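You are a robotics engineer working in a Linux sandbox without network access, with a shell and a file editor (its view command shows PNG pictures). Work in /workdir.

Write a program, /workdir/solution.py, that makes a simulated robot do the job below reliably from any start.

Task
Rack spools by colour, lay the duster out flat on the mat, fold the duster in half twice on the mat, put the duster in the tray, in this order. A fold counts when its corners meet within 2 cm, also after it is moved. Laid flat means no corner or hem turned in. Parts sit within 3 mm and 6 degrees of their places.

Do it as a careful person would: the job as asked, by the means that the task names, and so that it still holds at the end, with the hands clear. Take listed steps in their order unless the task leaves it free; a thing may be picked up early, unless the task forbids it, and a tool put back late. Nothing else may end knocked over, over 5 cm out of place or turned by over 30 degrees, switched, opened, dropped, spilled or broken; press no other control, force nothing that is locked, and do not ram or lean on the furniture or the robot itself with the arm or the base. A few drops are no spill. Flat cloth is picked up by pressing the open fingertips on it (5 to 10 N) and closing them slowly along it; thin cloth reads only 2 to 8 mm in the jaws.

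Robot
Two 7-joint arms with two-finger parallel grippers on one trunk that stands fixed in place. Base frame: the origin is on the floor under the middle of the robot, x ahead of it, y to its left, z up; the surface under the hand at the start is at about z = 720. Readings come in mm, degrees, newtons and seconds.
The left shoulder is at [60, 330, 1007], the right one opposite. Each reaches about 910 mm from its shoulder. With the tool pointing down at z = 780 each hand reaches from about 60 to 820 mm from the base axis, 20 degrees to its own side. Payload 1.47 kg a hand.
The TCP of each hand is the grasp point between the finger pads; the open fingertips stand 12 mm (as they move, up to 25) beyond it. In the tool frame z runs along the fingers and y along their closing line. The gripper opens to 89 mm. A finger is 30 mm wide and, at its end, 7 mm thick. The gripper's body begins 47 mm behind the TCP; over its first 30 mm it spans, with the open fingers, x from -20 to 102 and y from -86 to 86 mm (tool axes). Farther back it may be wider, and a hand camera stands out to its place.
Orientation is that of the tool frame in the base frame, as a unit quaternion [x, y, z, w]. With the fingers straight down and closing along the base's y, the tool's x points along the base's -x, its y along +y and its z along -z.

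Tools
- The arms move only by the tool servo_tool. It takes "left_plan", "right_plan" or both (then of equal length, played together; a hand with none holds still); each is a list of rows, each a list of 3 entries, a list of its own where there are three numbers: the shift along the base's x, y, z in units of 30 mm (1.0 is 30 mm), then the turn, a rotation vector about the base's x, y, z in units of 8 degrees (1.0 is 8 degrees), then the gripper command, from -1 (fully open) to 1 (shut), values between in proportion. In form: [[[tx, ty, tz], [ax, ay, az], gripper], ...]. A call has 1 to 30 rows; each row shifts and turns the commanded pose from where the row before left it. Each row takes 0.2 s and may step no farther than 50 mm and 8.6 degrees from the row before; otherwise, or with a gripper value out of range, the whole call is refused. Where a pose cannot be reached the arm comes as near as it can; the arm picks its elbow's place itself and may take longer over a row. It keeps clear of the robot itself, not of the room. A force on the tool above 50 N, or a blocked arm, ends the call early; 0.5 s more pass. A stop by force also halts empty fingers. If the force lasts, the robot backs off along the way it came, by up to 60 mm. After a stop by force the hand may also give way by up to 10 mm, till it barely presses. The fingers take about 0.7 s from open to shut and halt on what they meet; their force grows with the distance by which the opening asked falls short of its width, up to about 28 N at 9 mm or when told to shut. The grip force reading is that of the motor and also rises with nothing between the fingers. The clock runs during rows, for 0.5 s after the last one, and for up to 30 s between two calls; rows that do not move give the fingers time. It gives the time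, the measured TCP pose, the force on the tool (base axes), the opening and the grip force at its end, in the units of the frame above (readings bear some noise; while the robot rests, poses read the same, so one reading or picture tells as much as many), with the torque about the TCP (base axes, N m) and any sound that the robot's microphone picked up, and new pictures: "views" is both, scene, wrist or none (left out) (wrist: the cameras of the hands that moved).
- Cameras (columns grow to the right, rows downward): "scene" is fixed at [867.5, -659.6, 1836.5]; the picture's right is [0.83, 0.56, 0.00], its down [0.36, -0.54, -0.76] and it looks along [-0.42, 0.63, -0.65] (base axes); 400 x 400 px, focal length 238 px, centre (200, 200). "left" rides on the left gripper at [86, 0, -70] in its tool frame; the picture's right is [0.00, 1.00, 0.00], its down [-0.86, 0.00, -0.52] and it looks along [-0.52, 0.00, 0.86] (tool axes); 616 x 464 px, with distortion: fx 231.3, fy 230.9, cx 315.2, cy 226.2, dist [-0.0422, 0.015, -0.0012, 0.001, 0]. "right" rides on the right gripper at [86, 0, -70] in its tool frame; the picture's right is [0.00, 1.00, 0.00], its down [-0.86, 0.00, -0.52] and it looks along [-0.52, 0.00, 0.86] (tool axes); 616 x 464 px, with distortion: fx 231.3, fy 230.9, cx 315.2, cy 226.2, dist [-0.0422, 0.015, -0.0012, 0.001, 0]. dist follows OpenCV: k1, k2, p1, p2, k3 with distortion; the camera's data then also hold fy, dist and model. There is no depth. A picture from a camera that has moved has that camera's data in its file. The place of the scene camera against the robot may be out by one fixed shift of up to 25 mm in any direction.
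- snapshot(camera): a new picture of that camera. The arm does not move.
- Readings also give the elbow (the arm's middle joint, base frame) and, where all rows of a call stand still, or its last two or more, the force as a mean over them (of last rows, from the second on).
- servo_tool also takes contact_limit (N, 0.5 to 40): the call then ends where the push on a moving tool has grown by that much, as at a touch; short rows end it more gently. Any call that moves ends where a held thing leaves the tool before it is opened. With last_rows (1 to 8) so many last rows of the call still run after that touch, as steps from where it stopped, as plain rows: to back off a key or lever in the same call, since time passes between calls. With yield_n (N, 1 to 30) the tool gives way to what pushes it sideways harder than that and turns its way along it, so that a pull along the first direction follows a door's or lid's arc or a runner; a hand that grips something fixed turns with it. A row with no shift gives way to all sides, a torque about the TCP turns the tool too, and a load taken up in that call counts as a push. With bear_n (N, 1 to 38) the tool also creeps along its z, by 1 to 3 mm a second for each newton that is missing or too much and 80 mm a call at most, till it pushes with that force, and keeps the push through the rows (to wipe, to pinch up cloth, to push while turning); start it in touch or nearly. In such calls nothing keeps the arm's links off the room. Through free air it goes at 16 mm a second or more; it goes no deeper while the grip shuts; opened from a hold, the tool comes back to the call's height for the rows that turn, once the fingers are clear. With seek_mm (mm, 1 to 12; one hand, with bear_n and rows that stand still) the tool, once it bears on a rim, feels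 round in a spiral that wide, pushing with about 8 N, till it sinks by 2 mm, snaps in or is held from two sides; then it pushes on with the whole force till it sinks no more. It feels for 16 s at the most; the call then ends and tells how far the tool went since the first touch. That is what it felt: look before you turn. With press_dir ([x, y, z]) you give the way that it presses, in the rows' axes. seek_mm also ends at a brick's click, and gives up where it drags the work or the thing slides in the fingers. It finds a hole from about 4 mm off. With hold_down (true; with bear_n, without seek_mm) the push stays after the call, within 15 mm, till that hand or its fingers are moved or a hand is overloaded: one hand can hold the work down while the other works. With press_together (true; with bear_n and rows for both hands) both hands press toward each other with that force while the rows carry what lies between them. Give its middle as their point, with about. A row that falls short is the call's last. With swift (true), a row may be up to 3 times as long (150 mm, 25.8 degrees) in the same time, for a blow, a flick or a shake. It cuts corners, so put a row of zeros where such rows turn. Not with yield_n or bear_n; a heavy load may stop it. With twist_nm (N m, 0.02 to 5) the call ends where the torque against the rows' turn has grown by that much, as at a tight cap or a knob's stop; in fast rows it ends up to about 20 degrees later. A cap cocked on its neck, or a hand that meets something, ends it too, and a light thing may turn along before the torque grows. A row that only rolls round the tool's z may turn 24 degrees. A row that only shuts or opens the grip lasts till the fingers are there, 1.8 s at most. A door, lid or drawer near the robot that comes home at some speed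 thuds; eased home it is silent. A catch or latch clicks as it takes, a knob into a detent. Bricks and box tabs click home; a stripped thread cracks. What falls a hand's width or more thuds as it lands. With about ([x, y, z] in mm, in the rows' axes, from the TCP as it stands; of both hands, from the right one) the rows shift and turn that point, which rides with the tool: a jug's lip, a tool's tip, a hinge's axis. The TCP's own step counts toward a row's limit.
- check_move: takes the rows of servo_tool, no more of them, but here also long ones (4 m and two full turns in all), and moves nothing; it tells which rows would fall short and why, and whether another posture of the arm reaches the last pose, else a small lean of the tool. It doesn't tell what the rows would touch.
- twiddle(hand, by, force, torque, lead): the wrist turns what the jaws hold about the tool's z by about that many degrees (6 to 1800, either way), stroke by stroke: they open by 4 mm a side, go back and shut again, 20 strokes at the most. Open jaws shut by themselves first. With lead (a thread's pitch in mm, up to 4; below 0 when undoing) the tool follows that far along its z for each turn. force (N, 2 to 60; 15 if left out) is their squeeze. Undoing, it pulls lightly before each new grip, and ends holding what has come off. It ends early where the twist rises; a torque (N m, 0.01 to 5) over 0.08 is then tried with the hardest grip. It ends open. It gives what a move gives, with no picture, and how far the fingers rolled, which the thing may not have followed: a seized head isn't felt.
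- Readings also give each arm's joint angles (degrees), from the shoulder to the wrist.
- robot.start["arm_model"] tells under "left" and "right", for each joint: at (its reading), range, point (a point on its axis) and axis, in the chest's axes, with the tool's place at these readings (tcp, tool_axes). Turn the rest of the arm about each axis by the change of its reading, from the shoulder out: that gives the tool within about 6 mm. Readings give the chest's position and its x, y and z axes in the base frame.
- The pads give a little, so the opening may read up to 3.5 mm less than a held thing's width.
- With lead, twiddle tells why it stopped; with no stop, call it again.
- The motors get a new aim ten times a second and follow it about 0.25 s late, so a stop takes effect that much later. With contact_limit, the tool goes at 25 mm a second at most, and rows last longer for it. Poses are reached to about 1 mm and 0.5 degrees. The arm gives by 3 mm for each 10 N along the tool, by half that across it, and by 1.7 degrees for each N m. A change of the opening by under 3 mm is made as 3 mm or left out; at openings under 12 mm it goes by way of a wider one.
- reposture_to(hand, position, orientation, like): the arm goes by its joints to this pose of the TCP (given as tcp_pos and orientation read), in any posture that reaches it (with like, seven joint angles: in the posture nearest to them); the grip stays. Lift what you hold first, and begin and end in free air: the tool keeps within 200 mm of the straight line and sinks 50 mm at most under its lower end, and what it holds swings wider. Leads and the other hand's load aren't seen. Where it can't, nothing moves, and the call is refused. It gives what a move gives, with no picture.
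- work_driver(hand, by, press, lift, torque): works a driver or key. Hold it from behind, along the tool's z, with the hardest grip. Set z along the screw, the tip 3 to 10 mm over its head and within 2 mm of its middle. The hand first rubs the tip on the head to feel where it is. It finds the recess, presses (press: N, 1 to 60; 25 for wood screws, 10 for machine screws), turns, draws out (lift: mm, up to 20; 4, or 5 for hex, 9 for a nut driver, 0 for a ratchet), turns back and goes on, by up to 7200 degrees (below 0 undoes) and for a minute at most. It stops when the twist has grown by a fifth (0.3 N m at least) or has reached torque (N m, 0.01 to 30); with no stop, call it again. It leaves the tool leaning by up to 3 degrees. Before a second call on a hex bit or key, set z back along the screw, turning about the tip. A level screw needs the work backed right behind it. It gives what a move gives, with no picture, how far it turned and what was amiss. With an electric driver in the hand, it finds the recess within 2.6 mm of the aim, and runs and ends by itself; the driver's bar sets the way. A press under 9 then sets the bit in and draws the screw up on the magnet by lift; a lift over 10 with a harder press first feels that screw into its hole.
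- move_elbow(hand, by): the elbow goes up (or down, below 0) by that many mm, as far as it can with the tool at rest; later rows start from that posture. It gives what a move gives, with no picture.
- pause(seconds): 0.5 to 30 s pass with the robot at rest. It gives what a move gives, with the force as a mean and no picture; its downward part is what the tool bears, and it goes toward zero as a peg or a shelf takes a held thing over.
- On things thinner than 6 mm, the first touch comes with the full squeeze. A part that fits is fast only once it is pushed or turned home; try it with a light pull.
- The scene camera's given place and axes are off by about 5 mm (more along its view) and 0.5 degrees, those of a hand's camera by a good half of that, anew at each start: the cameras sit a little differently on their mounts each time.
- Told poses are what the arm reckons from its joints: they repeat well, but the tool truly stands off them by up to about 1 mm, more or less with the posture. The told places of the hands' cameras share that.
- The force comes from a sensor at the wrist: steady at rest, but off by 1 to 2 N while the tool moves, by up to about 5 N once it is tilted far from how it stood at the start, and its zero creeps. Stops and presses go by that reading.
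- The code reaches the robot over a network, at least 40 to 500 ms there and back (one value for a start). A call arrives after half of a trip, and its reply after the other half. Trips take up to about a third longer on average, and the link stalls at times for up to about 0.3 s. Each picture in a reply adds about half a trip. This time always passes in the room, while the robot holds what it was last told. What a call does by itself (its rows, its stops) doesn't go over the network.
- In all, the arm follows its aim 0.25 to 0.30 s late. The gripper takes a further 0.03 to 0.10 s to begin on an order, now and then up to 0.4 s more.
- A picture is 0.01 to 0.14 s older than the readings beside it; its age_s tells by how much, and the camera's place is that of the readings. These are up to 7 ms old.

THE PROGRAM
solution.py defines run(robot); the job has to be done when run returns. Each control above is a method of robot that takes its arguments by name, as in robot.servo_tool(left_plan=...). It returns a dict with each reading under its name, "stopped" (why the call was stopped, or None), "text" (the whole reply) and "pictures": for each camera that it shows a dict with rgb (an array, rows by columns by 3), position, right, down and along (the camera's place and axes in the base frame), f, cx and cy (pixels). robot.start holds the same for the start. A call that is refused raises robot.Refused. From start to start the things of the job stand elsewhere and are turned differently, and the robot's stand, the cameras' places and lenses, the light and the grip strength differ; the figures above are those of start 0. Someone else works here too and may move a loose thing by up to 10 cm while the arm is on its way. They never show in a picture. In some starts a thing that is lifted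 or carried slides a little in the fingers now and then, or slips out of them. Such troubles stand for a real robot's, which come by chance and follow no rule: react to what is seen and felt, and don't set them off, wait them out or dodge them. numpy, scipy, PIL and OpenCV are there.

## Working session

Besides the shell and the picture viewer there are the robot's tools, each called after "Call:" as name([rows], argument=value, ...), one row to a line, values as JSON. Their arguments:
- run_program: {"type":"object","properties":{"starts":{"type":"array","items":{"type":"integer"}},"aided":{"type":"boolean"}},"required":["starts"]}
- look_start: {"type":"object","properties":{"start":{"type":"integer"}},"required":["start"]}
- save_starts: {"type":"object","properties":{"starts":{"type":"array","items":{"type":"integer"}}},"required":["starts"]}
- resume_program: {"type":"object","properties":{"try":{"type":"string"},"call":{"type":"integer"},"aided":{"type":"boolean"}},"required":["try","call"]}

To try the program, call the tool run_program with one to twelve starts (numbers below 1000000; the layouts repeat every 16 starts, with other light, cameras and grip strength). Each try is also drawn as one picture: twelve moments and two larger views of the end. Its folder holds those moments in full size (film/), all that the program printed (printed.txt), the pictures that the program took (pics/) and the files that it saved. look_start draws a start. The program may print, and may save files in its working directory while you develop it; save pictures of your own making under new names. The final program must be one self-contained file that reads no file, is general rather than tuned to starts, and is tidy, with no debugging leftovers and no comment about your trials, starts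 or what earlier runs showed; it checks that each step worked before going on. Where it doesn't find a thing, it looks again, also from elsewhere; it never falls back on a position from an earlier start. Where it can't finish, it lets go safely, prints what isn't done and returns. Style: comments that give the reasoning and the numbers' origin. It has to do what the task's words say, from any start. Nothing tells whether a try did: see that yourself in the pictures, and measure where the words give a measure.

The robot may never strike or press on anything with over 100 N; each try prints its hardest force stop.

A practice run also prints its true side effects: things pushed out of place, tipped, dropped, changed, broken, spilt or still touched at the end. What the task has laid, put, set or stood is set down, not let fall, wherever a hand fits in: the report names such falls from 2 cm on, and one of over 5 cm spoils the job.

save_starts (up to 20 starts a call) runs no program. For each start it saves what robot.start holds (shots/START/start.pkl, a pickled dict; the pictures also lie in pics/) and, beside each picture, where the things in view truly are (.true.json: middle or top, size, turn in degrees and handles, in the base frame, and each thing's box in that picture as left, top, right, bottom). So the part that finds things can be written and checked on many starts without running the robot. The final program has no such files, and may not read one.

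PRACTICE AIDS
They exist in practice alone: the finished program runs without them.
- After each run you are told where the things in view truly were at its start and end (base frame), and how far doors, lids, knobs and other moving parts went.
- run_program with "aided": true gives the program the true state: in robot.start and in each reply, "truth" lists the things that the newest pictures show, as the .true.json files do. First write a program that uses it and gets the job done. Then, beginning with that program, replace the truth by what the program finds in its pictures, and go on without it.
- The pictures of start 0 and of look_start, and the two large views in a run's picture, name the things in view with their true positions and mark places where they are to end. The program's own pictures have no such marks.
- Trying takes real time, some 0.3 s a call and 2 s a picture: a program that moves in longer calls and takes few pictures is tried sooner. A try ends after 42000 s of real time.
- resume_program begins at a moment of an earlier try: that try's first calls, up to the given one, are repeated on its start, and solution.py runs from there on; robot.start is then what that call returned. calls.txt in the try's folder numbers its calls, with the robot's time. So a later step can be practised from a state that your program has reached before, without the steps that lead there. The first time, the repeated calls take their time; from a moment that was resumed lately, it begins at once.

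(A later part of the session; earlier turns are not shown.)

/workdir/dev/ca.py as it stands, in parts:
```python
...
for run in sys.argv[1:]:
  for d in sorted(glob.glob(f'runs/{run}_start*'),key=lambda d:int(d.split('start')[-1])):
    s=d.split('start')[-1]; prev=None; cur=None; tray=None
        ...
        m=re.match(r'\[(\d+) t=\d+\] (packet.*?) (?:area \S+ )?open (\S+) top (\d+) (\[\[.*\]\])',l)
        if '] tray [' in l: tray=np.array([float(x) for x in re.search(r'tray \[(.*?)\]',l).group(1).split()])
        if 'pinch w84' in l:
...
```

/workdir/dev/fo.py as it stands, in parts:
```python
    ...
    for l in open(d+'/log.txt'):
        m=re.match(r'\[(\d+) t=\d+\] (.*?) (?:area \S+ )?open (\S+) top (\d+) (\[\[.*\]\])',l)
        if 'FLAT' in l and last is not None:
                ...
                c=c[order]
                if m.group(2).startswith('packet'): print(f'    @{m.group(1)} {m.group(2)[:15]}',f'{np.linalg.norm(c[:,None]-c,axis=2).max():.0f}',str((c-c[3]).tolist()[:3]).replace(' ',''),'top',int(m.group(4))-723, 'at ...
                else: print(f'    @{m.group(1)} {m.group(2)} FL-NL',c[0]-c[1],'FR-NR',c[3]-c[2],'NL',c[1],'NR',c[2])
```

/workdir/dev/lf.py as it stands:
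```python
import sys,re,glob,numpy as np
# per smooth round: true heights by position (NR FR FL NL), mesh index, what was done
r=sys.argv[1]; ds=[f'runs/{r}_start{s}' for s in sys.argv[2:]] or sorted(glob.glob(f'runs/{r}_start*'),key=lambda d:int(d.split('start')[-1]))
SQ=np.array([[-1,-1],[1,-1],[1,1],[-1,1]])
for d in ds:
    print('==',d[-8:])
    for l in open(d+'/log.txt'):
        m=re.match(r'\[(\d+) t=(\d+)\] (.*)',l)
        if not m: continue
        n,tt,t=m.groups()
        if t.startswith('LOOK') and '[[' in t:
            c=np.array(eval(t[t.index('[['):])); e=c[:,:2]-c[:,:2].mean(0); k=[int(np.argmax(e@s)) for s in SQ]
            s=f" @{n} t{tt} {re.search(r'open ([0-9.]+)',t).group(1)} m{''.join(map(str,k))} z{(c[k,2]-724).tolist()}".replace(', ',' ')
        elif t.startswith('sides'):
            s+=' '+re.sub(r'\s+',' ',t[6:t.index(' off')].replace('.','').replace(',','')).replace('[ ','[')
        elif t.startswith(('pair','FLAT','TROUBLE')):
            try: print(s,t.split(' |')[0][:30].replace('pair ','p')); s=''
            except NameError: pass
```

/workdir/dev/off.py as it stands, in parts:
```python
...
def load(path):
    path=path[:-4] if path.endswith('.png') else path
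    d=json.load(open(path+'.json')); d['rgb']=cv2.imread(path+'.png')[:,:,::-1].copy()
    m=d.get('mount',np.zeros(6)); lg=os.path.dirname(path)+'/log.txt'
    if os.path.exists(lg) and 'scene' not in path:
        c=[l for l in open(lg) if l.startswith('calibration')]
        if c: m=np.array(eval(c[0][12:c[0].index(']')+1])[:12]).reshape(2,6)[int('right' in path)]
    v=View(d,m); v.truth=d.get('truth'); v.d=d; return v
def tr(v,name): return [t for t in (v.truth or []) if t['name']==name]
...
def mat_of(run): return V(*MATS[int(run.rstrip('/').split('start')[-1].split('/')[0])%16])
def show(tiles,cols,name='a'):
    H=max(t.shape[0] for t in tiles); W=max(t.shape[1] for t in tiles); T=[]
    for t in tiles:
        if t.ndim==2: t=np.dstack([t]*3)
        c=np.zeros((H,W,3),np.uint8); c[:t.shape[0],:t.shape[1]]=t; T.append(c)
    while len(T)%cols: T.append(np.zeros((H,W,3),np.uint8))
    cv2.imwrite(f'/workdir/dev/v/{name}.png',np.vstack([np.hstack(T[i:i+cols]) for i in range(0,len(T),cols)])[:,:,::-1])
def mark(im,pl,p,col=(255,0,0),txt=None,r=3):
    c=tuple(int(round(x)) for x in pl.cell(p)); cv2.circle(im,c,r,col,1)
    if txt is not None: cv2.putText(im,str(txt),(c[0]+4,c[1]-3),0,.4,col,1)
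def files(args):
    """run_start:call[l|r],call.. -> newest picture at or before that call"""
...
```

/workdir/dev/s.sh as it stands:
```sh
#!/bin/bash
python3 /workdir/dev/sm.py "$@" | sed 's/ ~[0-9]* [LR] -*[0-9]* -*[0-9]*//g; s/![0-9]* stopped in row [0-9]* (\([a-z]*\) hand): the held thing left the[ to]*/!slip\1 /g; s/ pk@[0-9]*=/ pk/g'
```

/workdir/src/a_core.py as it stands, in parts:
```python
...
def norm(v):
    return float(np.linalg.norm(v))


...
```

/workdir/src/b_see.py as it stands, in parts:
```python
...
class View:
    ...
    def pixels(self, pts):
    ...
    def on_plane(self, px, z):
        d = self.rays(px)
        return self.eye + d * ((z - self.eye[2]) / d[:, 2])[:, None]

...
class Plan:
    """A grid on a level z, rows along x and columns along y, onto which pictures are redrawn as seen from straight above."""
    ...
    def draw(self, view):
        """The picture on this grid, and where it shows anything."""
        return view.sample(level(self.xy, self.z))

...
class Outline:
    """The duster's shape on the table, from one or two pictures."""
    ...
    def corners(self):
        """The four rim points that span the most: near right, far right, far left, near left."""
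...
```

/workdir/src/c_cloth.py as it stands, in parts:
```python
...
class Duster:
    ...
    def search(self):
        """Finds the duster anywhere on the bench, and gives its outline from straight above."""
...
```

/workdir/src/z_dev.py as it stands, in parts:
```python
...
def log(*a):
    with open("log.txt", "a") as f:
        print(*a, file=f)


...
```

View /workdir/dev/v/a.png

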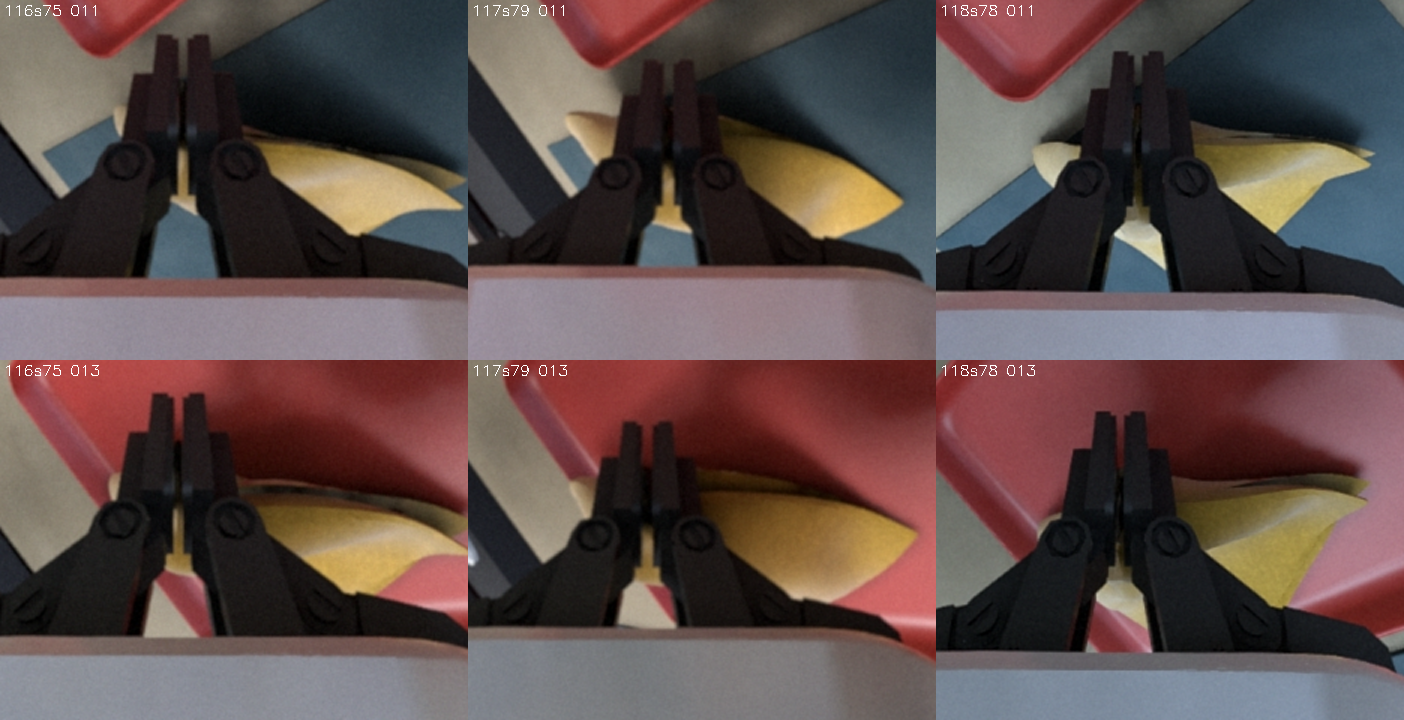

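```bash
cd /workdir && sed -n '/\[9[0-9] /,/TROUBLE/p' runs/099_start66/log.txt | cut -c1-230 | tail -22; dev/s.sh 099 64 65 67 69 70 75 74 78
```

```text
[91 t=234] pinch w56 | l [655, 74, 749] y91 l0,-0 F[1.3, 0.5, 6.9] g2.5 | r [662, -168, 750] y-89 l0,0 F[-0.7, 1.0, 7.0] g2.5
[95 t=248] fold 1 area 40.4 open 0.5 top 747 [[519,96,724],[519,95,731],[520,-180,724],[524,-180,724]]
[95 t=248] width 276 depth 150 right 146
[101 t=268] tray [779.7 250.5   0. ]
[102 t=271] packet 1.07 area 21.2 open 0.27 top 741 [[523,-187,731],[531,-187,724],[523,-182,725],[524,-180,724]]
[102 t=271] layers [0. 0.] over [3.4 4.3]
[102 t=271] stowed False
[107 t=281] pinch w84 | l [654, -62, 748] y224 l2,2 F[-3.1, 2.4, 7.6] g2.9
[108 t=281] packet pinched open 0.22 top 748 [[529,-187,726],[535,-187,725],[526,-180,724],[526,-178,724]]
[111 t=289] packet carried open 0.21 top 753 [[702,178,727],[707,177,726],[703,180,725],[704,182,725]]
[114 t=293] packet released open 0.25 top 746 [[702,171,731],[708,168,726],[705,172,726],[706,173,725]]
[120 t=305] tray [784.2 245.2  -2.1]
[121 t=307] packet 1.04 area 20.6 open 0.26 top 740 [[704,174,733],[710,170,726],[707,174,726],[707,175,725]]
[121 t=307] layers [0. 0.] over [5.2 1.2]
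[121 t=307] stowed False
[121 t=307] TROUBLE the hand can't get at the duster | l [780, 280, 950] y90 l10,-1 F[-0.2, 0.1, 0.0] g88.6 | r [531, -476, 1000] y-90 l-0,0 F[0.1, 0.6, 0.2] g88.9
== 64:
  @10 .26 g1.9 !slipleft X(stopped in row 18 (left hand): h)
  @32 .27 g1.6 g2.9 len315 g2.6 span346 span364 len319 g1.9 span354 span365 len317 g1.3 g2.6 len347 g2.6 span380 tri@132 adv57 g1.6 g1.9 @166=.84/f28 p1un3 @174=.88/f14 p02 @182=.98/f17 proll1 @190=.94/f27 p1un3 @198=.89/f15 p02 @206=.96/f13 pbend1 @214=.94/f12 pbend1 @220=.95/f11 p1un3 @228=.94/f11 p02 @236=.97/f9 p1un3 @244=.9/f12 p03 @253=.99/f5 p1un2 @261=1.0/f5 FLAT g2.6/2.9 F1@270(285x139) pk21 [2 10][6.9 11.8] pk19 [2 2][8.2 3.4] g4.8 pk20 pk15 pk13 pk13 [2 4][8.3 4.7] pk12 [2 4][8.7 4.1] DUSTER True
== 65:
  @10 .31 g2.0 len373 g2.4 span391 tri@42 adv52 g2.0 @71=.86/f53 p1un3 @79=1.0/f15 proll3 @87=1.0/f15 p1un3un @95=.99/f12 proll3 @103=.99/f11 p1un3un @111=.97/f12 pbend2 @117=.97/f13 proll3 @125=.97/f11 p1un3un @133=.97/f12 proll3 @141=.97/f13 X(duster does not come flat)
  @149 .97 * relay g1.5 g2.4 g2.4 @180=.87/f61 p1un3 @188=.99/f10 pbend2 @194=1.0/f10 p02 @202=1.0/f11 p1un3 @210=1.0/f2 pbend2 @216=1.0/f2 FLAT g6.5/6.0 F1@226(268x152) pk14 [0 0][5 2.6] g6.0 pk12 pk15 pk15 pk16 [10 0][4.5 3 ] pk13 [9 0][5.5 4.1] DUSTER True
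== 67:
  @10 .24 g2.3 len380 g2.3 span398 tri@42 adv40 g2.1 @71=.87/f75 p1un3 @79=1.0/f5 pbend2 @85=1.0/f4 pbend2 @91=1.0/f4 p1un2 @99=1.0/f5 FLAT g2.3/2.3 F1@108(269x151) pk14 [0 0][5.3 1.7] g3.9 pk9 pk8 pk9 pk10 [0 0][1.9 1.4] pk9 [0 0][2.9 0.9] DUSTER True
  @150 .26 g2.3 len332 g2.3 len335 g2.9 span354 span378 len353 g3.1 span367 span399 tri@216 adv53 g2.1 @245=.86/f69 p1un3 @253=1.0/f9 pbend0 @259=1.0/f8 pbend0 @267=.97/f11 pbend3 @275=.98/f9 pbend3 @283=1.0/f4 p1un2 @291=1.0/f3 p03 @299=1.0/f3 p02 @307=1.0/f2 p1un2 @315=1.0/f3 p03 @323=1.0/f3 FLAT g2.3/2.3 F1@332(272x153) pk35 [0 0][4.4 3.4] g3.1 pk36 pk31 pk31 pk31 [4 0][6.1 1.8] pk31 [0 0][6.8 1.8] DUSTER True
== 69:
  @10 .31 g0.0 g2.8 len363 !slipright g2.1 span388 tri@49 adv43 g2.1 @77=.82/f37 p1un3 @85=.88/f34 p1un3 @93=.91/f26 p02 @101=.97/f24 proll1 @109=.9/f24 p1un3 @117=.9/f24 p1un3 @125=.99/f8 p02 @134=1.0/f4 FLAT g2.4/2.1 F1@143(272x154) pk11 [8 2][3.2 3.1] g10.5 pk13 pk20 pk20 pk20 [8 4][4.2 4.8] pk18 [17 4][4.1 6 ] pk11 [12 5][1.9 5.3] DUSTER True
  @196 .27 g2.4 len349 g2.1 len322 g2.4 span370 span387 tri@241 adv59 g2.1 @270=.89/f44 p1un3 @278=1.0/f8 pbend1 !slipright @285=.96/f44 p1un3 @293=.98/f34 p02 @301=.98/f31 p1un3 @309=.98/f34 p1un3 @317=.95/f35 proll1 @325=.83/f40 p1un3 @333=.9/f58 p02 @341=.92/f53 X(duster does not come flat)
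== 70:
  @9 .27 g1.9 len330 g2.9 span388 tri@41 adv0 adv21 g2.9 @76=.67/f60 p1un3 @84=1.0/f4 pbend1 @90=1.0/f5 pbend1 @96=1.0/f5 FLAT g2.6/2.6 F1@105(287x141) pk23 [0 4][1.5 4.2] g4.8 pk13 pk14 pk13 pk13 [0 10][-27.3 6.8] pk14 [0 4][-24.5 3.4] X(corners do not meet)
  @149 .23 g2.6 len333 g3.2 len361 g2.6 span372 span391 tri@194 adv32 g2.6 !214 left hand out of reach, approached as far as the arm ca X(out of reach)
== 75:
  @10 .3 g2.0 len372 g2.0 span399 tri@42 adv64 g2.0 @71=.89/f54 p1un3 @79=.99/f2 FLAT g2.4/2.4 F1@88(270x152) pk10 [2 0][0.5 2.5] g2.7 pk8 pk35 pk31 pk31 [20 2][8.7 5.8] pk23 [12 0][6.3 5.9] pk34 [7 0][-5.6 4.3] X(corners do not meet)
  @143 .25 g2.4 len276 !slipleft g2.4 len302 g1.7 g6.8 span296 span303 len312 g2.4 span362 span374 tri@217 adv42 X(a hand has no room for its move)
== 74:
  @9 .27 g2.0 len373 g2.8 span391 tri@41 adv59 g2.0 @70=.89/f63 p1un3 @78=1.0/f3 FLAT g2.4/2.4 F1@87(270x151) pk18 [0 2][3.4 6.6] g3.6 pk27 pk27 pk26 pk24 [4 15][9.8 15.4] pk25 [4 15][9.3 15.5] pk25 [2 16][7.1 16.7] X(corners do not meet)
  @142 .26 g2.8 len238 g2.4 len262 g2.0 span276 span290 len260 g2.0 len302 g4.4 span328 X(duster slipped)
== 78:
  @10 .27 g2.0 len384 g2.3 span399 tri@42 adv63 g2.9 @70=.89/f69 p1un3 @78=1.0/f3 p1un2 @86=1.0/f3 FLAT g2.3/2.3 F1@95(275x152) pk11 [4 0][1.5 -0.1] g2.9 pk11 pk34 pk33 pk33 [30 4][-16.9 10.6] pk31 [28 7][-16.8 12 ] pk24 [5 0][-31 11.7] X(corners do not meet)
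  @150 .24 g3.6 len189 g2.3 len344 g2.3 span376 span396 tri@195 adv33 g0.0 g2.3 @229=.56 X(duster does not come flat)
```

```bash
cd /workdir && cat > /tmp/t.py <<'E'
exec(open('/workdir/dev/off.py').read())
T=[]
for f in files(['099s66:121l','099s67:323l,323r,344l,338l']):
    v=load(f); mat=mat_of(os.path.dirname(f)); 
    o=Outline([v],mat,727)
    pl=Plan(o.centre,170,727,0.8); im=pl.draw(v)[0]
    for p in o.rim[::3]: mark(im,pl,p,(0,0,255),r=0)
    for i,c in enumerate(tr(v,'duster')[0]['own_corners']): mark(im,pl,v.on_plane(v.pixels(c),727)[0],txt=f'{i}')
    print(f,o.corners().round())
    T.append(im)
show(T,3)
E
python3 /tmp/t.py; python3 dev/fo.py 099 67 | grep -v pinch | tail -12; python3 dev/lf.py 099 67 | tail -14
```

```text
/workdir/runs/099_start66/p121_left.png [[710. 170.]
 [848. 205.]
 [822. 338.]
 [681. 308.]]
/workdir/runs/099_start67/p323_left.png [[ 349. -138.]
 [ 614. -128.]
 [ 642.  142.]
 [ 346.  136.]]
/workdir/runs/099_start67/p323_right.png [[ 351. -137.]
 [ 642. -130.]
 [ 612.  141.]
 [ 347.  141.]]
/workdir/runs/099_start67/p339_left.png [[ 377. -134.]
 [ 520. -130.]
 [ 519.    6.]
 [ 370.    4.]]
       [145 t=349] layers [0. 0.] over [2.9 0.9]
s67 @323 FLAT [2, 3, 0, 1] sides [294. 273. 292. 274.] diag [405. 396.] z [ 3 12  8  1] top 12 turn 1.1
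    @332 fold 1 FL-NL [  7   5 -12] FR-NR [ 4  5 -6] NL [368 142 736] NR [ 370 -130  733]
       [332 t=861] width 272 depth 153 right 150
    @339 packet 1.07 35 [[1,-4,14],[8,26,0],[2,-8,5]] top 20 at [ 374 -126  725]
       [339 t=882] layers [0. 0.] over [4.4 3.4]
    @348 packet carried 31 [[3,-5,3],[14,22,2],[2,-7,2]] top 38 at [562 229 726]
    @351 packet released 31 [[3,-4,3],[14,23,0],[3,-6,2]] top 31 at [560 227 728]
    @358 packet 1.03 31 [[2,0,4],[14,22,-1],[3,-7,1]] top 18 at [559 227 729]
       [358 t=922] layers [4. 0.] over [6.1 1.8]
    @369 packet 1.04 31 [[0,1,4],[13,22,0],[3,-7,1]] top 17 at [561 221 728]
       [369 t=940] layers [0. 0.] over [6.8 1.8]
 @85 t211 1.0 m2301 z[0 6 9 0] [296 274 295 274] dent 2 gaps [0 1 1 4] lifts [0 3 8 -0] angles [103 113 108 122] skew -10 pbend2
 @91 t226 1.0 m2301 z[0 6 9 0] [296 273 295 274] dent 2 gaps [1 1 1 4] lifts [-1 4 8 -0] angles [106 114 111 120] skew -10 p1un2
 @99 t241 1.0 m2301 z[0 6 10 0] [297 272 296 272] dent 2 gaps [1 1 2 4] lifts [-1 3 8 0] angles [107 108 121 121] skew -12 FLAT
 @245 t634 0.86 m0123 z[14 7 7 16] [283 264 288 269] dent 59 gaps [9 71 5 13] lifts [13 6 5 7] angles [133 112 105 134] skew 23 p1un3
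 @253 t654 1.0 m0123 z[16 0 8 12] [293 276 298 275] dent 3 gaps [5 5 6 11] lifts [14 -2 7 9] angles [135 118 118 154] skew -4 pbend0
 @259 t674 1.0 m0123 z[13 0 8 12] [294 276 298 276] dent 3 gaps [8 5 6 10] lifts [11 -2 7 9] angles [151 121 114 150] skew -3 pbend0
 @267 t706 0.97 m0123 z[19 0 8 12] [285 269 294 268] dent 4 gaps [7 3 6 10] lifts [17 -2 6 9] angles [137 119 109 154] skew 9 pbend3
 @275 t732 0.98 m0123 z[16 0 8 10] [287 268 299 272] dent 4 gaps [5 3 6 3] lifts [15 -2 6 8] angles [134 124 109 128] skew 5 pbend3
 @283 t759 1.0 m0123 z[12 0 8 11] [294 275 298 277] dent 4 gaps [5 4 6 4] lifts [11 -2 6 10] angles [129 123 114 123] skew -2 p1un2
 @291 t774 1.0 m0123 z[10 0 6 11] [297 273 297 277] dent 2 gaps [5 4 3 4] lifts [9 -2 5 9] angles [124 119 118 124] skew -4 p03
 @299 t788 1.0 m0123 z[9 0 5 11] [297 272 296 277] dent 2 gaps [3 3 3 4] lifts [9 -2 5 9] angles [127 111 117 123] skew -3 p02
 @307 t803 1.0 m0123 z[8 0 3 11] [296 275 296 275] dent 2 gaps [1 2 1 2] lifts [7 -2 2 9] angles [117 112 105 117] skew 5 p1un2
 @315 t818 1.0 m0123 z[8 0 3 11] [298 275 295 278] dent 3 gaps [2 4 3 4] lifts [8 -2 3 9] angles [120 117 103 124] skew -4 p03
 @323 t833 1.0 m0123 z[7 0 2 11] [293 274 297 272] dent 3 gaps [0 2 4 5] lifts [6 -2 1 9] angles [115 114 106 130] skew 6 FLATTraceback (most recent call last):
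  File "/tmp/t.py", line 5, in <module>
    o=Outline([v],mat,727)
  File "<string>", line 100, in __init__
Trouble: the duster is not in view
```

View /workdir/dev/v/a.png

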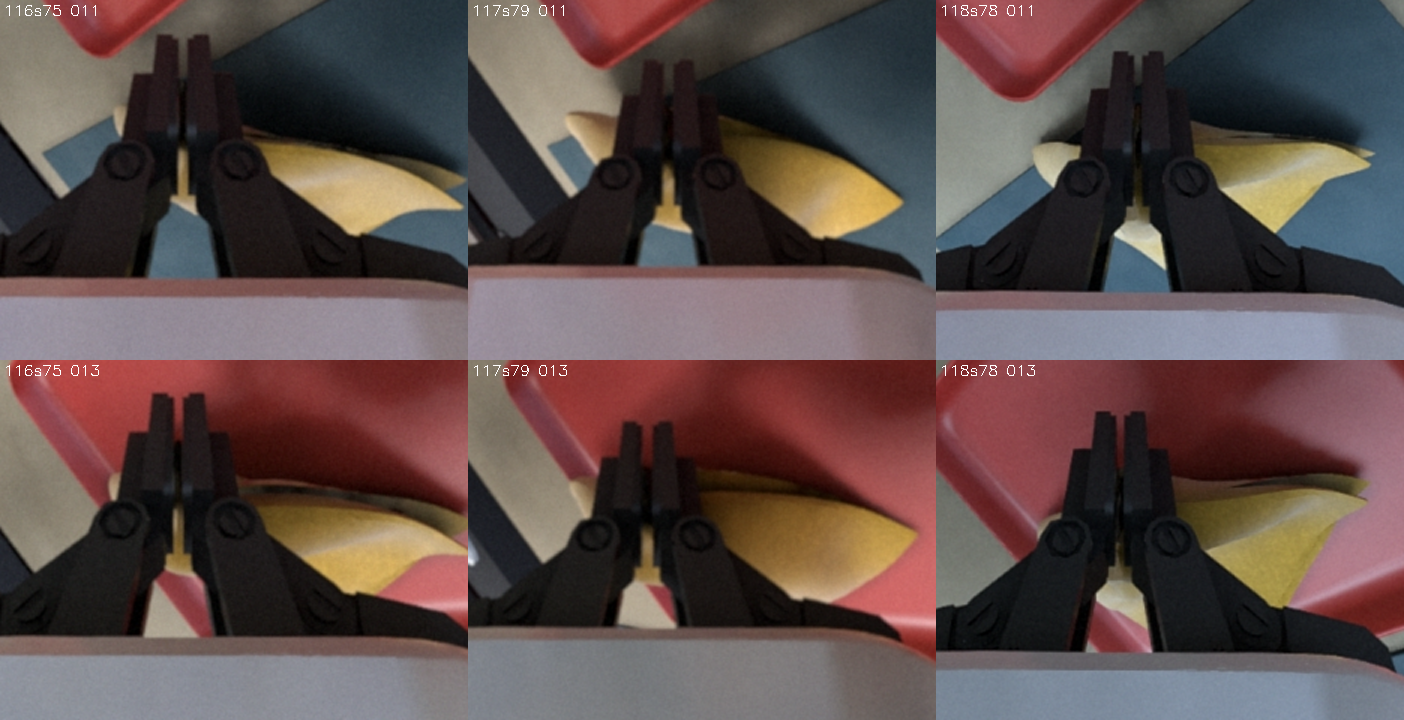

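```bash
cd /workdir && cat > dev/tk.py <<'E'
import sys,re,glob,numpy as np
# tk.py RUNS : tip heights at FLAT (FL,NL,NR,FR), seen lifts/gaps/angles, and corner offsets after fold 1 and fold 2
for run in sys.argv[1:]:
  for d in sorted(glob.glob(f'runs/{run}_start*'),key=lambda d:int(d.split('start')[-1])):
    s=d.split('start')[-1]; order=None; last=None; seen=''; cur=None
    for l in open(d+'/log.txt'):
        m=re.match(r'\[(\d+) t=\d+\] (.*?) (?:area \S+ )?open (\S+) top (\d+) (\[\[.*\]\])',l)
        if 'sides' in l:
            g=lambda k:(lambda a:[int(float(a[i])) for i in (2,3,0,1)])(re.search(k+r' \[(.*?)\]',l).group(1).replace(',',' ').split()) if k+' [' in l else ''
            seen=f"lf{g('lifts')} gp{g('gaps')} an{g('angles')}".replace(', ',',')
        if 'FLAT' in l and last is not None:
            c=last; u=c[:,:2]-c[:,:2].mean(0)
            order=[int(np.argmax(u@w)) for w in ((1,1),(-1,1),(-1,-1),(1,-1))]
            cur=f"{run}s{s} z{(c[order,2]-723).tolist()} {seen}".replace(', ',',')
        if 'TROUBLE' in l:
            if cur: print(cur,'X',l.split('TROUBLE')[1].split('|')[0][:30])
            cur=None
        if m:
            c=last=np.array(eval(m.group(5)))
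            if cur and m.group(2).startswith('fold 1'):
                c=c[order]; cur+=f" | F1 {np.linalg.norm(c[0]-c[1]):.0f},{np.linalg.norm(c[3]-c[2]):.0f}"
            if cur and m.group(2).startswith('packet'):
                c=c[order]; print(cur,'|',f'{np.linalg.norm(c[:,None]-c,axis=2).max():.0f}',str((c-c[3]).tolist()[:3]).replace(' ','')); cur=None
E
python3 dev/tk.py 090 096 099
```

```text
090s44 z[10,1,1,5] lf gp an | F1 11,7 | 18 [[-7,4,12],[-10,2,3],[-1,-9,1]]
090s44 z[3,6,1,2] lf gp an | F1 9,4 | 16 [[-4,-1,15],[0,2,1],[1,-4,0]]
090s45 z[5,1,6,1] lf gp an | F1 4,12 | 14 [[-11,-4,8],[-7,-1,6],[-5,-6,2]]
090s46 z[1,15,1,8] lf gp an | F1 16,8 | 12 [[-8,0,3],[-1,-4,1],[-1,-9,0]]
090s46 z[4,11,1,16] lf gp an | F1 13,22 | 34 [[-22,-3,18],[-12,20,5],[-9,-11,18]]
090s46 z[1,1,1,12] lf gp an | F1 11,24 | 27 [[-2,7,2],[1,16,2],[-1,-11,4]]
090s47 z[9,1,1,4] lf gp an | F1 8,7 | 16 [[-9,3,10],[-8,7,4],[-2,-7,0]]
090s48 z[8,1,1,8] lf gp an | F1 18,53 X  the first fold is askew 
090s48 z[7,2,1,1] lf gp an | F1 7,8 | 13 [[-6,-8,9],[-4,-4,3],[1,-10,0]]
090s51 z[1,1,1,7] lf gp an | F1 6,14 | 19 [[-10,-15,6],[-8,-11,5],[-3,-15,0]]
090s53 z[1,1,1,2] lf gp an | F1 5,1 | 32 [[-3,6,9],[3,29,12],[-3,0,0]]
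090s53 z[1,1,13,22] lf gp an | F1 10,50 | 44 [[-20,1,27],[-25,5,23],[-34,-3,28]]
090s53 z[6,1,6,19] lf gp an | F1 9,29 X  the first fold is askew 
090s53 z[5,1,1,19] lf gp an | F1 9,32 X  the first fold is askew 
090s54 z[14,1,1,15] lf gp an | F1 24,22 | 31 [[-10,9,28],[-14,0,20],[-14,-7,15]]
090s55 z[1,1,1,3] lf gp an | F1 6,8 | 13 [[-11,-5,3],[-8,3,2],[-1,-8,0]]
096s50 z[7,13,1,9] lf[7,10,-2,7] gp[2,6,0,3] an[101,139,108,120] | F1 16,5 | 33 [[6,-14,3],[9,19,3],[2,-5,0]]
096s52 z[10,1,1,4] lf[9,-1,0,4] gp[2,4,0,1] an[115,121,115,110] | F1 3,7 | 14 [[-2,-9,11],[-2,-3,5],[-3,-4,0]]
096s52 z[1,1,3,7] lf[-1,-1,1,6] gp[0,2,1,1] an[100,127,99,111] | F1 6,7 | 16 [[3,-11,4],[7,-14,5],[1,-7,0]]
096s53 z[14,1,1,2] lf[10,-1,-1,0] gp[1,2,1,0] an[120,111,107,108] | F1 10,5 | 15 [[4,4,14],[4,3,8],[-1,-1,1]]
096s56 z[8,7,1,5] lf[5,3,-1,4] gp[0,2,1,0] an[98,119,104,107] | F1 14,11 | 17 [[1,8,12],[0,11,1],[5,-4,1]]
096s58 z[1,1,1,1] lf[-1,-1,-1,0] gp[1,3,2,3] an[118,115,112,122] | F1 6,7 | 22 [[4,-13,2],[16,-15,3],[-3,-4,1]]
096s58 z[1,1,1,1] lf[-1,-1,-1,-1] gp[1,3,0,4] an[110,133,108,120] | F1 1,9 | 14 [[-4,-11,7],[-1,-8,6],[-1,-7,0]]
096s59 z[1,3,1,1] lf[-1,1,-2,-1] gp[3,1,0,2] an[94,103,113,107] | F1 18,5 | 15 [[2,-5,2],[4,-14,2],[-3,-3,0]]
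096s60 z[1,1,2,5] lf[-1,-2,1,4] gp[1,3,0,2] an[113,113,101,115] | F1 7,8 | 11 [[-1,-11,3],[-2,-8,2],[4,-9,1]]
096s63 z[8,1,6,1] lf[5,0,4,-1] gp[2,2,2,2] an[95,108,122,107] | F1 4,14 | 25 [[16,-16,11],[10,-7,9],[-2,-1,5]]
099s64 z[1,1,1,1] lf[-2,-2,-1,-1] gp[2,4,0,3] an[117,100,111,114] | F1 10,10 | 21 [[17,-9,3],[16,-14,2],[12,-5,0]]
099s65 z[6,1,1,1] lf[4,-1,-1,0] gp[1,4,1,3] an[114,116,105,115] | F1 4,6 | 14 [[0,-10,10],[5,-7,8],[4,-9,0]]
099s66 z[4,5,1,2] lf[3,1,-1,1] gp[2,0,1,0] an[96,104,109,109] | F1 7,4 | 11 [[-1,-7,7],[7,-7,0],[-1,-2,1]]
099s66 z[1,4,4,6] lf[1,0,2,3] gp[1,0,1,0] an[104,104,103,100] | F1 5,11 | 7 [[-5,-2,4],[-2,-1,3],[-5,-2,3]]
099s67 z[11,1,1,7] lf[8,0,-1,3] gp[2,4,1,1] an[121,121,107,108] | F1 4,8 | 14 [[-5,-3,13],[-4,-2,7],[-3,-3,0]]
099s67 z[3,12,8,1] lf[1,9,6,-2] gp[4,5,0,2] an[106,130,115,114] | F1 15,9 | 35 [[1,-4,14],[8,26,0],[2,-8,5]]
099s69 z[1,7,1,1] lf[0,5,-1,1] gp[3,1,1,3] an[103,112,114,121] | F1 9,7 | 11 [[3,-2,8],[8,-4,1],[4,-10,0]]
099s70 z[3,6,1,10] lf[1,2,0,8] gp[1,2,1,3] an[90,117,114,115] | F1 11,17 | 23 [[-10,-4,20],[-7,0,17],[-14,-8,14]]
099s71 z[1,1,6,5] lf[-1,0,3,1] gp[0,3,0,0] an[107,111,99,103] | F1 10,10 | 11 [[-9,-4,5],[-8,-2,3],[-2,-5,3]]
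099s71 z[5,2,1,1] lf[4,0,-2,-3] gp[3,2,1,6] an[89,118,119,121] | F1 7,9 | 13 [[-4,-7,10],[-2,-3,4],[-2,-9,0]]
099s73 z[8,1,5,2] lf[6,-1,1,1] gp[0,1,1,1] an[98,109,96,109] | F1 13,7 | 14 [[0,6,13],[-2,7,5],[-2,-2,5]]
099s73 z[6,1,7,1] lf[4,0,3,-1] gp[1,4,3,5] an[85,112,113,116] | F1 7,12 | 14 [[3,-12,7],[3,-6,6],[0,-10,5]]
099s74 z[1,1,1,3] lf[2,0,-1,3] gp[3,2,2,5] an[117,103,104,109] | F1 8,8 | 18 [[2,-11,2],[11,-14,2],[-3,-3,1]]
099s75 z[8,1,1,4] lf[5,-2,-1,3] gp[1,2,3,3] an[94,120,116,111] | F1 6,10 | 10 [[-7,-1,7],[-5,0,5],[-5,-7,2]]
099s78 z[1,6,1,4] lf[1,4,0,1] gp[1,2,0,2] an[113,115,98,113] | F1 13,10 | 11 [[-5,-3,5],[-2,-4,1],[-1,-11,1]]
099s79 z[6,1,1,2] lf[4,-1,1,2] gp[3,3,1,3] an[106,115,108,115] | F1 12,15 | 16 [[-8,-8,12],[-7,-9,5],[-5,-14,0]]
099s79 z[3,1,1,1] lf[2,-1,1,0] gp[1,4,0,2] an[101,131,108,120] | F1 8,7 | 11 [[-2,-9,6],[1,-5,4],[0,-6,0]]
```

```bash
cd /workdir && for d in runs/099_start*; do python3 - $d <<'E'
import sys,re,numpy as np
d=sys.argv[1]; L=open(d+'/log.txt').read().split('\n'); prev=None; cur=None
for l in L:
    m=re.match(r'\[(\d+) t=\d+\] LOOK (.*?) (?:area \S+ )?open (\S+) top (\d+) (\[\[.*\]\])',l)
    if m:
        c=np.array(eval(m.group(5))); u=c[:,:2]-c[:,:2].mean(0)
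        order=[int(np.argmax(u@w)) for w in ((-1,-1),(1,-1),(1,1),(-1,1))]
        c=c[order]
        if cur: print(cur,'-> z',c[i,2]-723); cur=None
        prev=(c,order)
    if 'sides' in l: seen=l
    m=re.search(r'pair bend(\d)',l)
    if m:
        i=int(m.group(1)); g=lambda k:re.search(k+r' \[(.*?)\]',seen).group(1).replace(',',' ').split()[i]
        cur=f"{d[-2:]} {l.split()[0]} {['NR','FR','FL','NL'][i]} m{prev[1][i]} z{prev[0][i,2]-723} lift {g('lifts')} gap {g('gaps')} ang {g('angles')} tip {prev[0][i,:2]}"
    if 'clamp' in l and cur: cur+=' '+re.sub(r'F\[.*?\]','',l.split('|')[1])
E
done
```

```text
64 [206 FR m0 z1 lift 19. gap 4. ang 132 tip [ 733 -111]  r [736, -118, 755] y-139 l0,0  g2.6 -> z 1
64 [214 FR m0 z1 lift 12. gap 2. ang 116 tip [ 740 -128]  r [751, -124, 752] y-138 l3,3  g0.0 -> z 1
65 [111 FL m0 z11 lift 8. gap 3. ang 112 tip [675 153]  l [673, 151, 751] y138 l-0,0  g0.0 -> z 11
65 [188 FL m0 z12 lift 9. gap 1. ang 117 tip [699 148]  l [696, 148, 753] y134 l0,-0  g0.0 -> z 7
65 [210 FL m0 z9 lift 7. gap 2. ang 118 tip [699 148]  l [697, 148, 752] y135 l-0,0  g0.0 -> z 6
66 [206 FR m1 z11 lift 9. gap 4. ang 118 tip [ 791 -186]  r [792, -185, 754] y-137 l7,7  g1.1 -> z 6
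67 [79 FL m0 z10 lift 8. gap 1. ang 109 tip [639 155]  l [637, 154, 752] y136 l0,0  g0.0 -> z 10
67 [85 FL m0 z10 lift 8. gap 1. ang 108 tip [638 156]  l [637, 156, 753] y137 l-0,-0  g0.0 -> z 10
67 [253 NR m0 z17 lift 14. gap 5. ang 135 tip [ 361 -113]  r [362, -113, 752] y-227 l-0,0  g0.0 -> z 14
67 [259 NR m0 z14 lift 11. gap 8. ang 151 tip [ 362 -112]  r [362, -110, 751] y-227 l0,0  g1.6 -> z 20
67 [267 NL m3 z13 lift 9. gap 10. ang 154 tip [367 136]  l [365, 134, 751] y224 l0,0  g1.3 -> z 11
67 [275 NL m3 z11 lift 8. gap 3. ang 128 tip [357 145]  l [358, 144, 753] y224 l0,0  g1.3 -> z 12
69 [278 FR m1 z15 lift 14. gap 4. ang 106 tip [738 -37]  r [740, -33, 755] y-137 l6,5  g1.8 -> z 1
70 [84 FR m1 z10 lift 9. gap 2. ang 111 tip [716 101]  r [715, 100, 755] y-132 l15,16  g0.0 -> z 10
70 [90 FR m1 z10 lift 8. gap 3. ang 114 tip [716 101]  r [714, 100, 757] y-132 l15,16  g0.0 -> z 10
71 [83 NR m2 z1 lift 12. gap 12. ang 105 tip [366 -48]  r [366, -57, 752] y-228 l0,0  g2.0 -> z 10
79 [79 FL m0 z10 lift 8. gap 2. ang 99 tip [645 144]  l [642, 143, 752] y135 l0,0  g0.0 -> z 6
```

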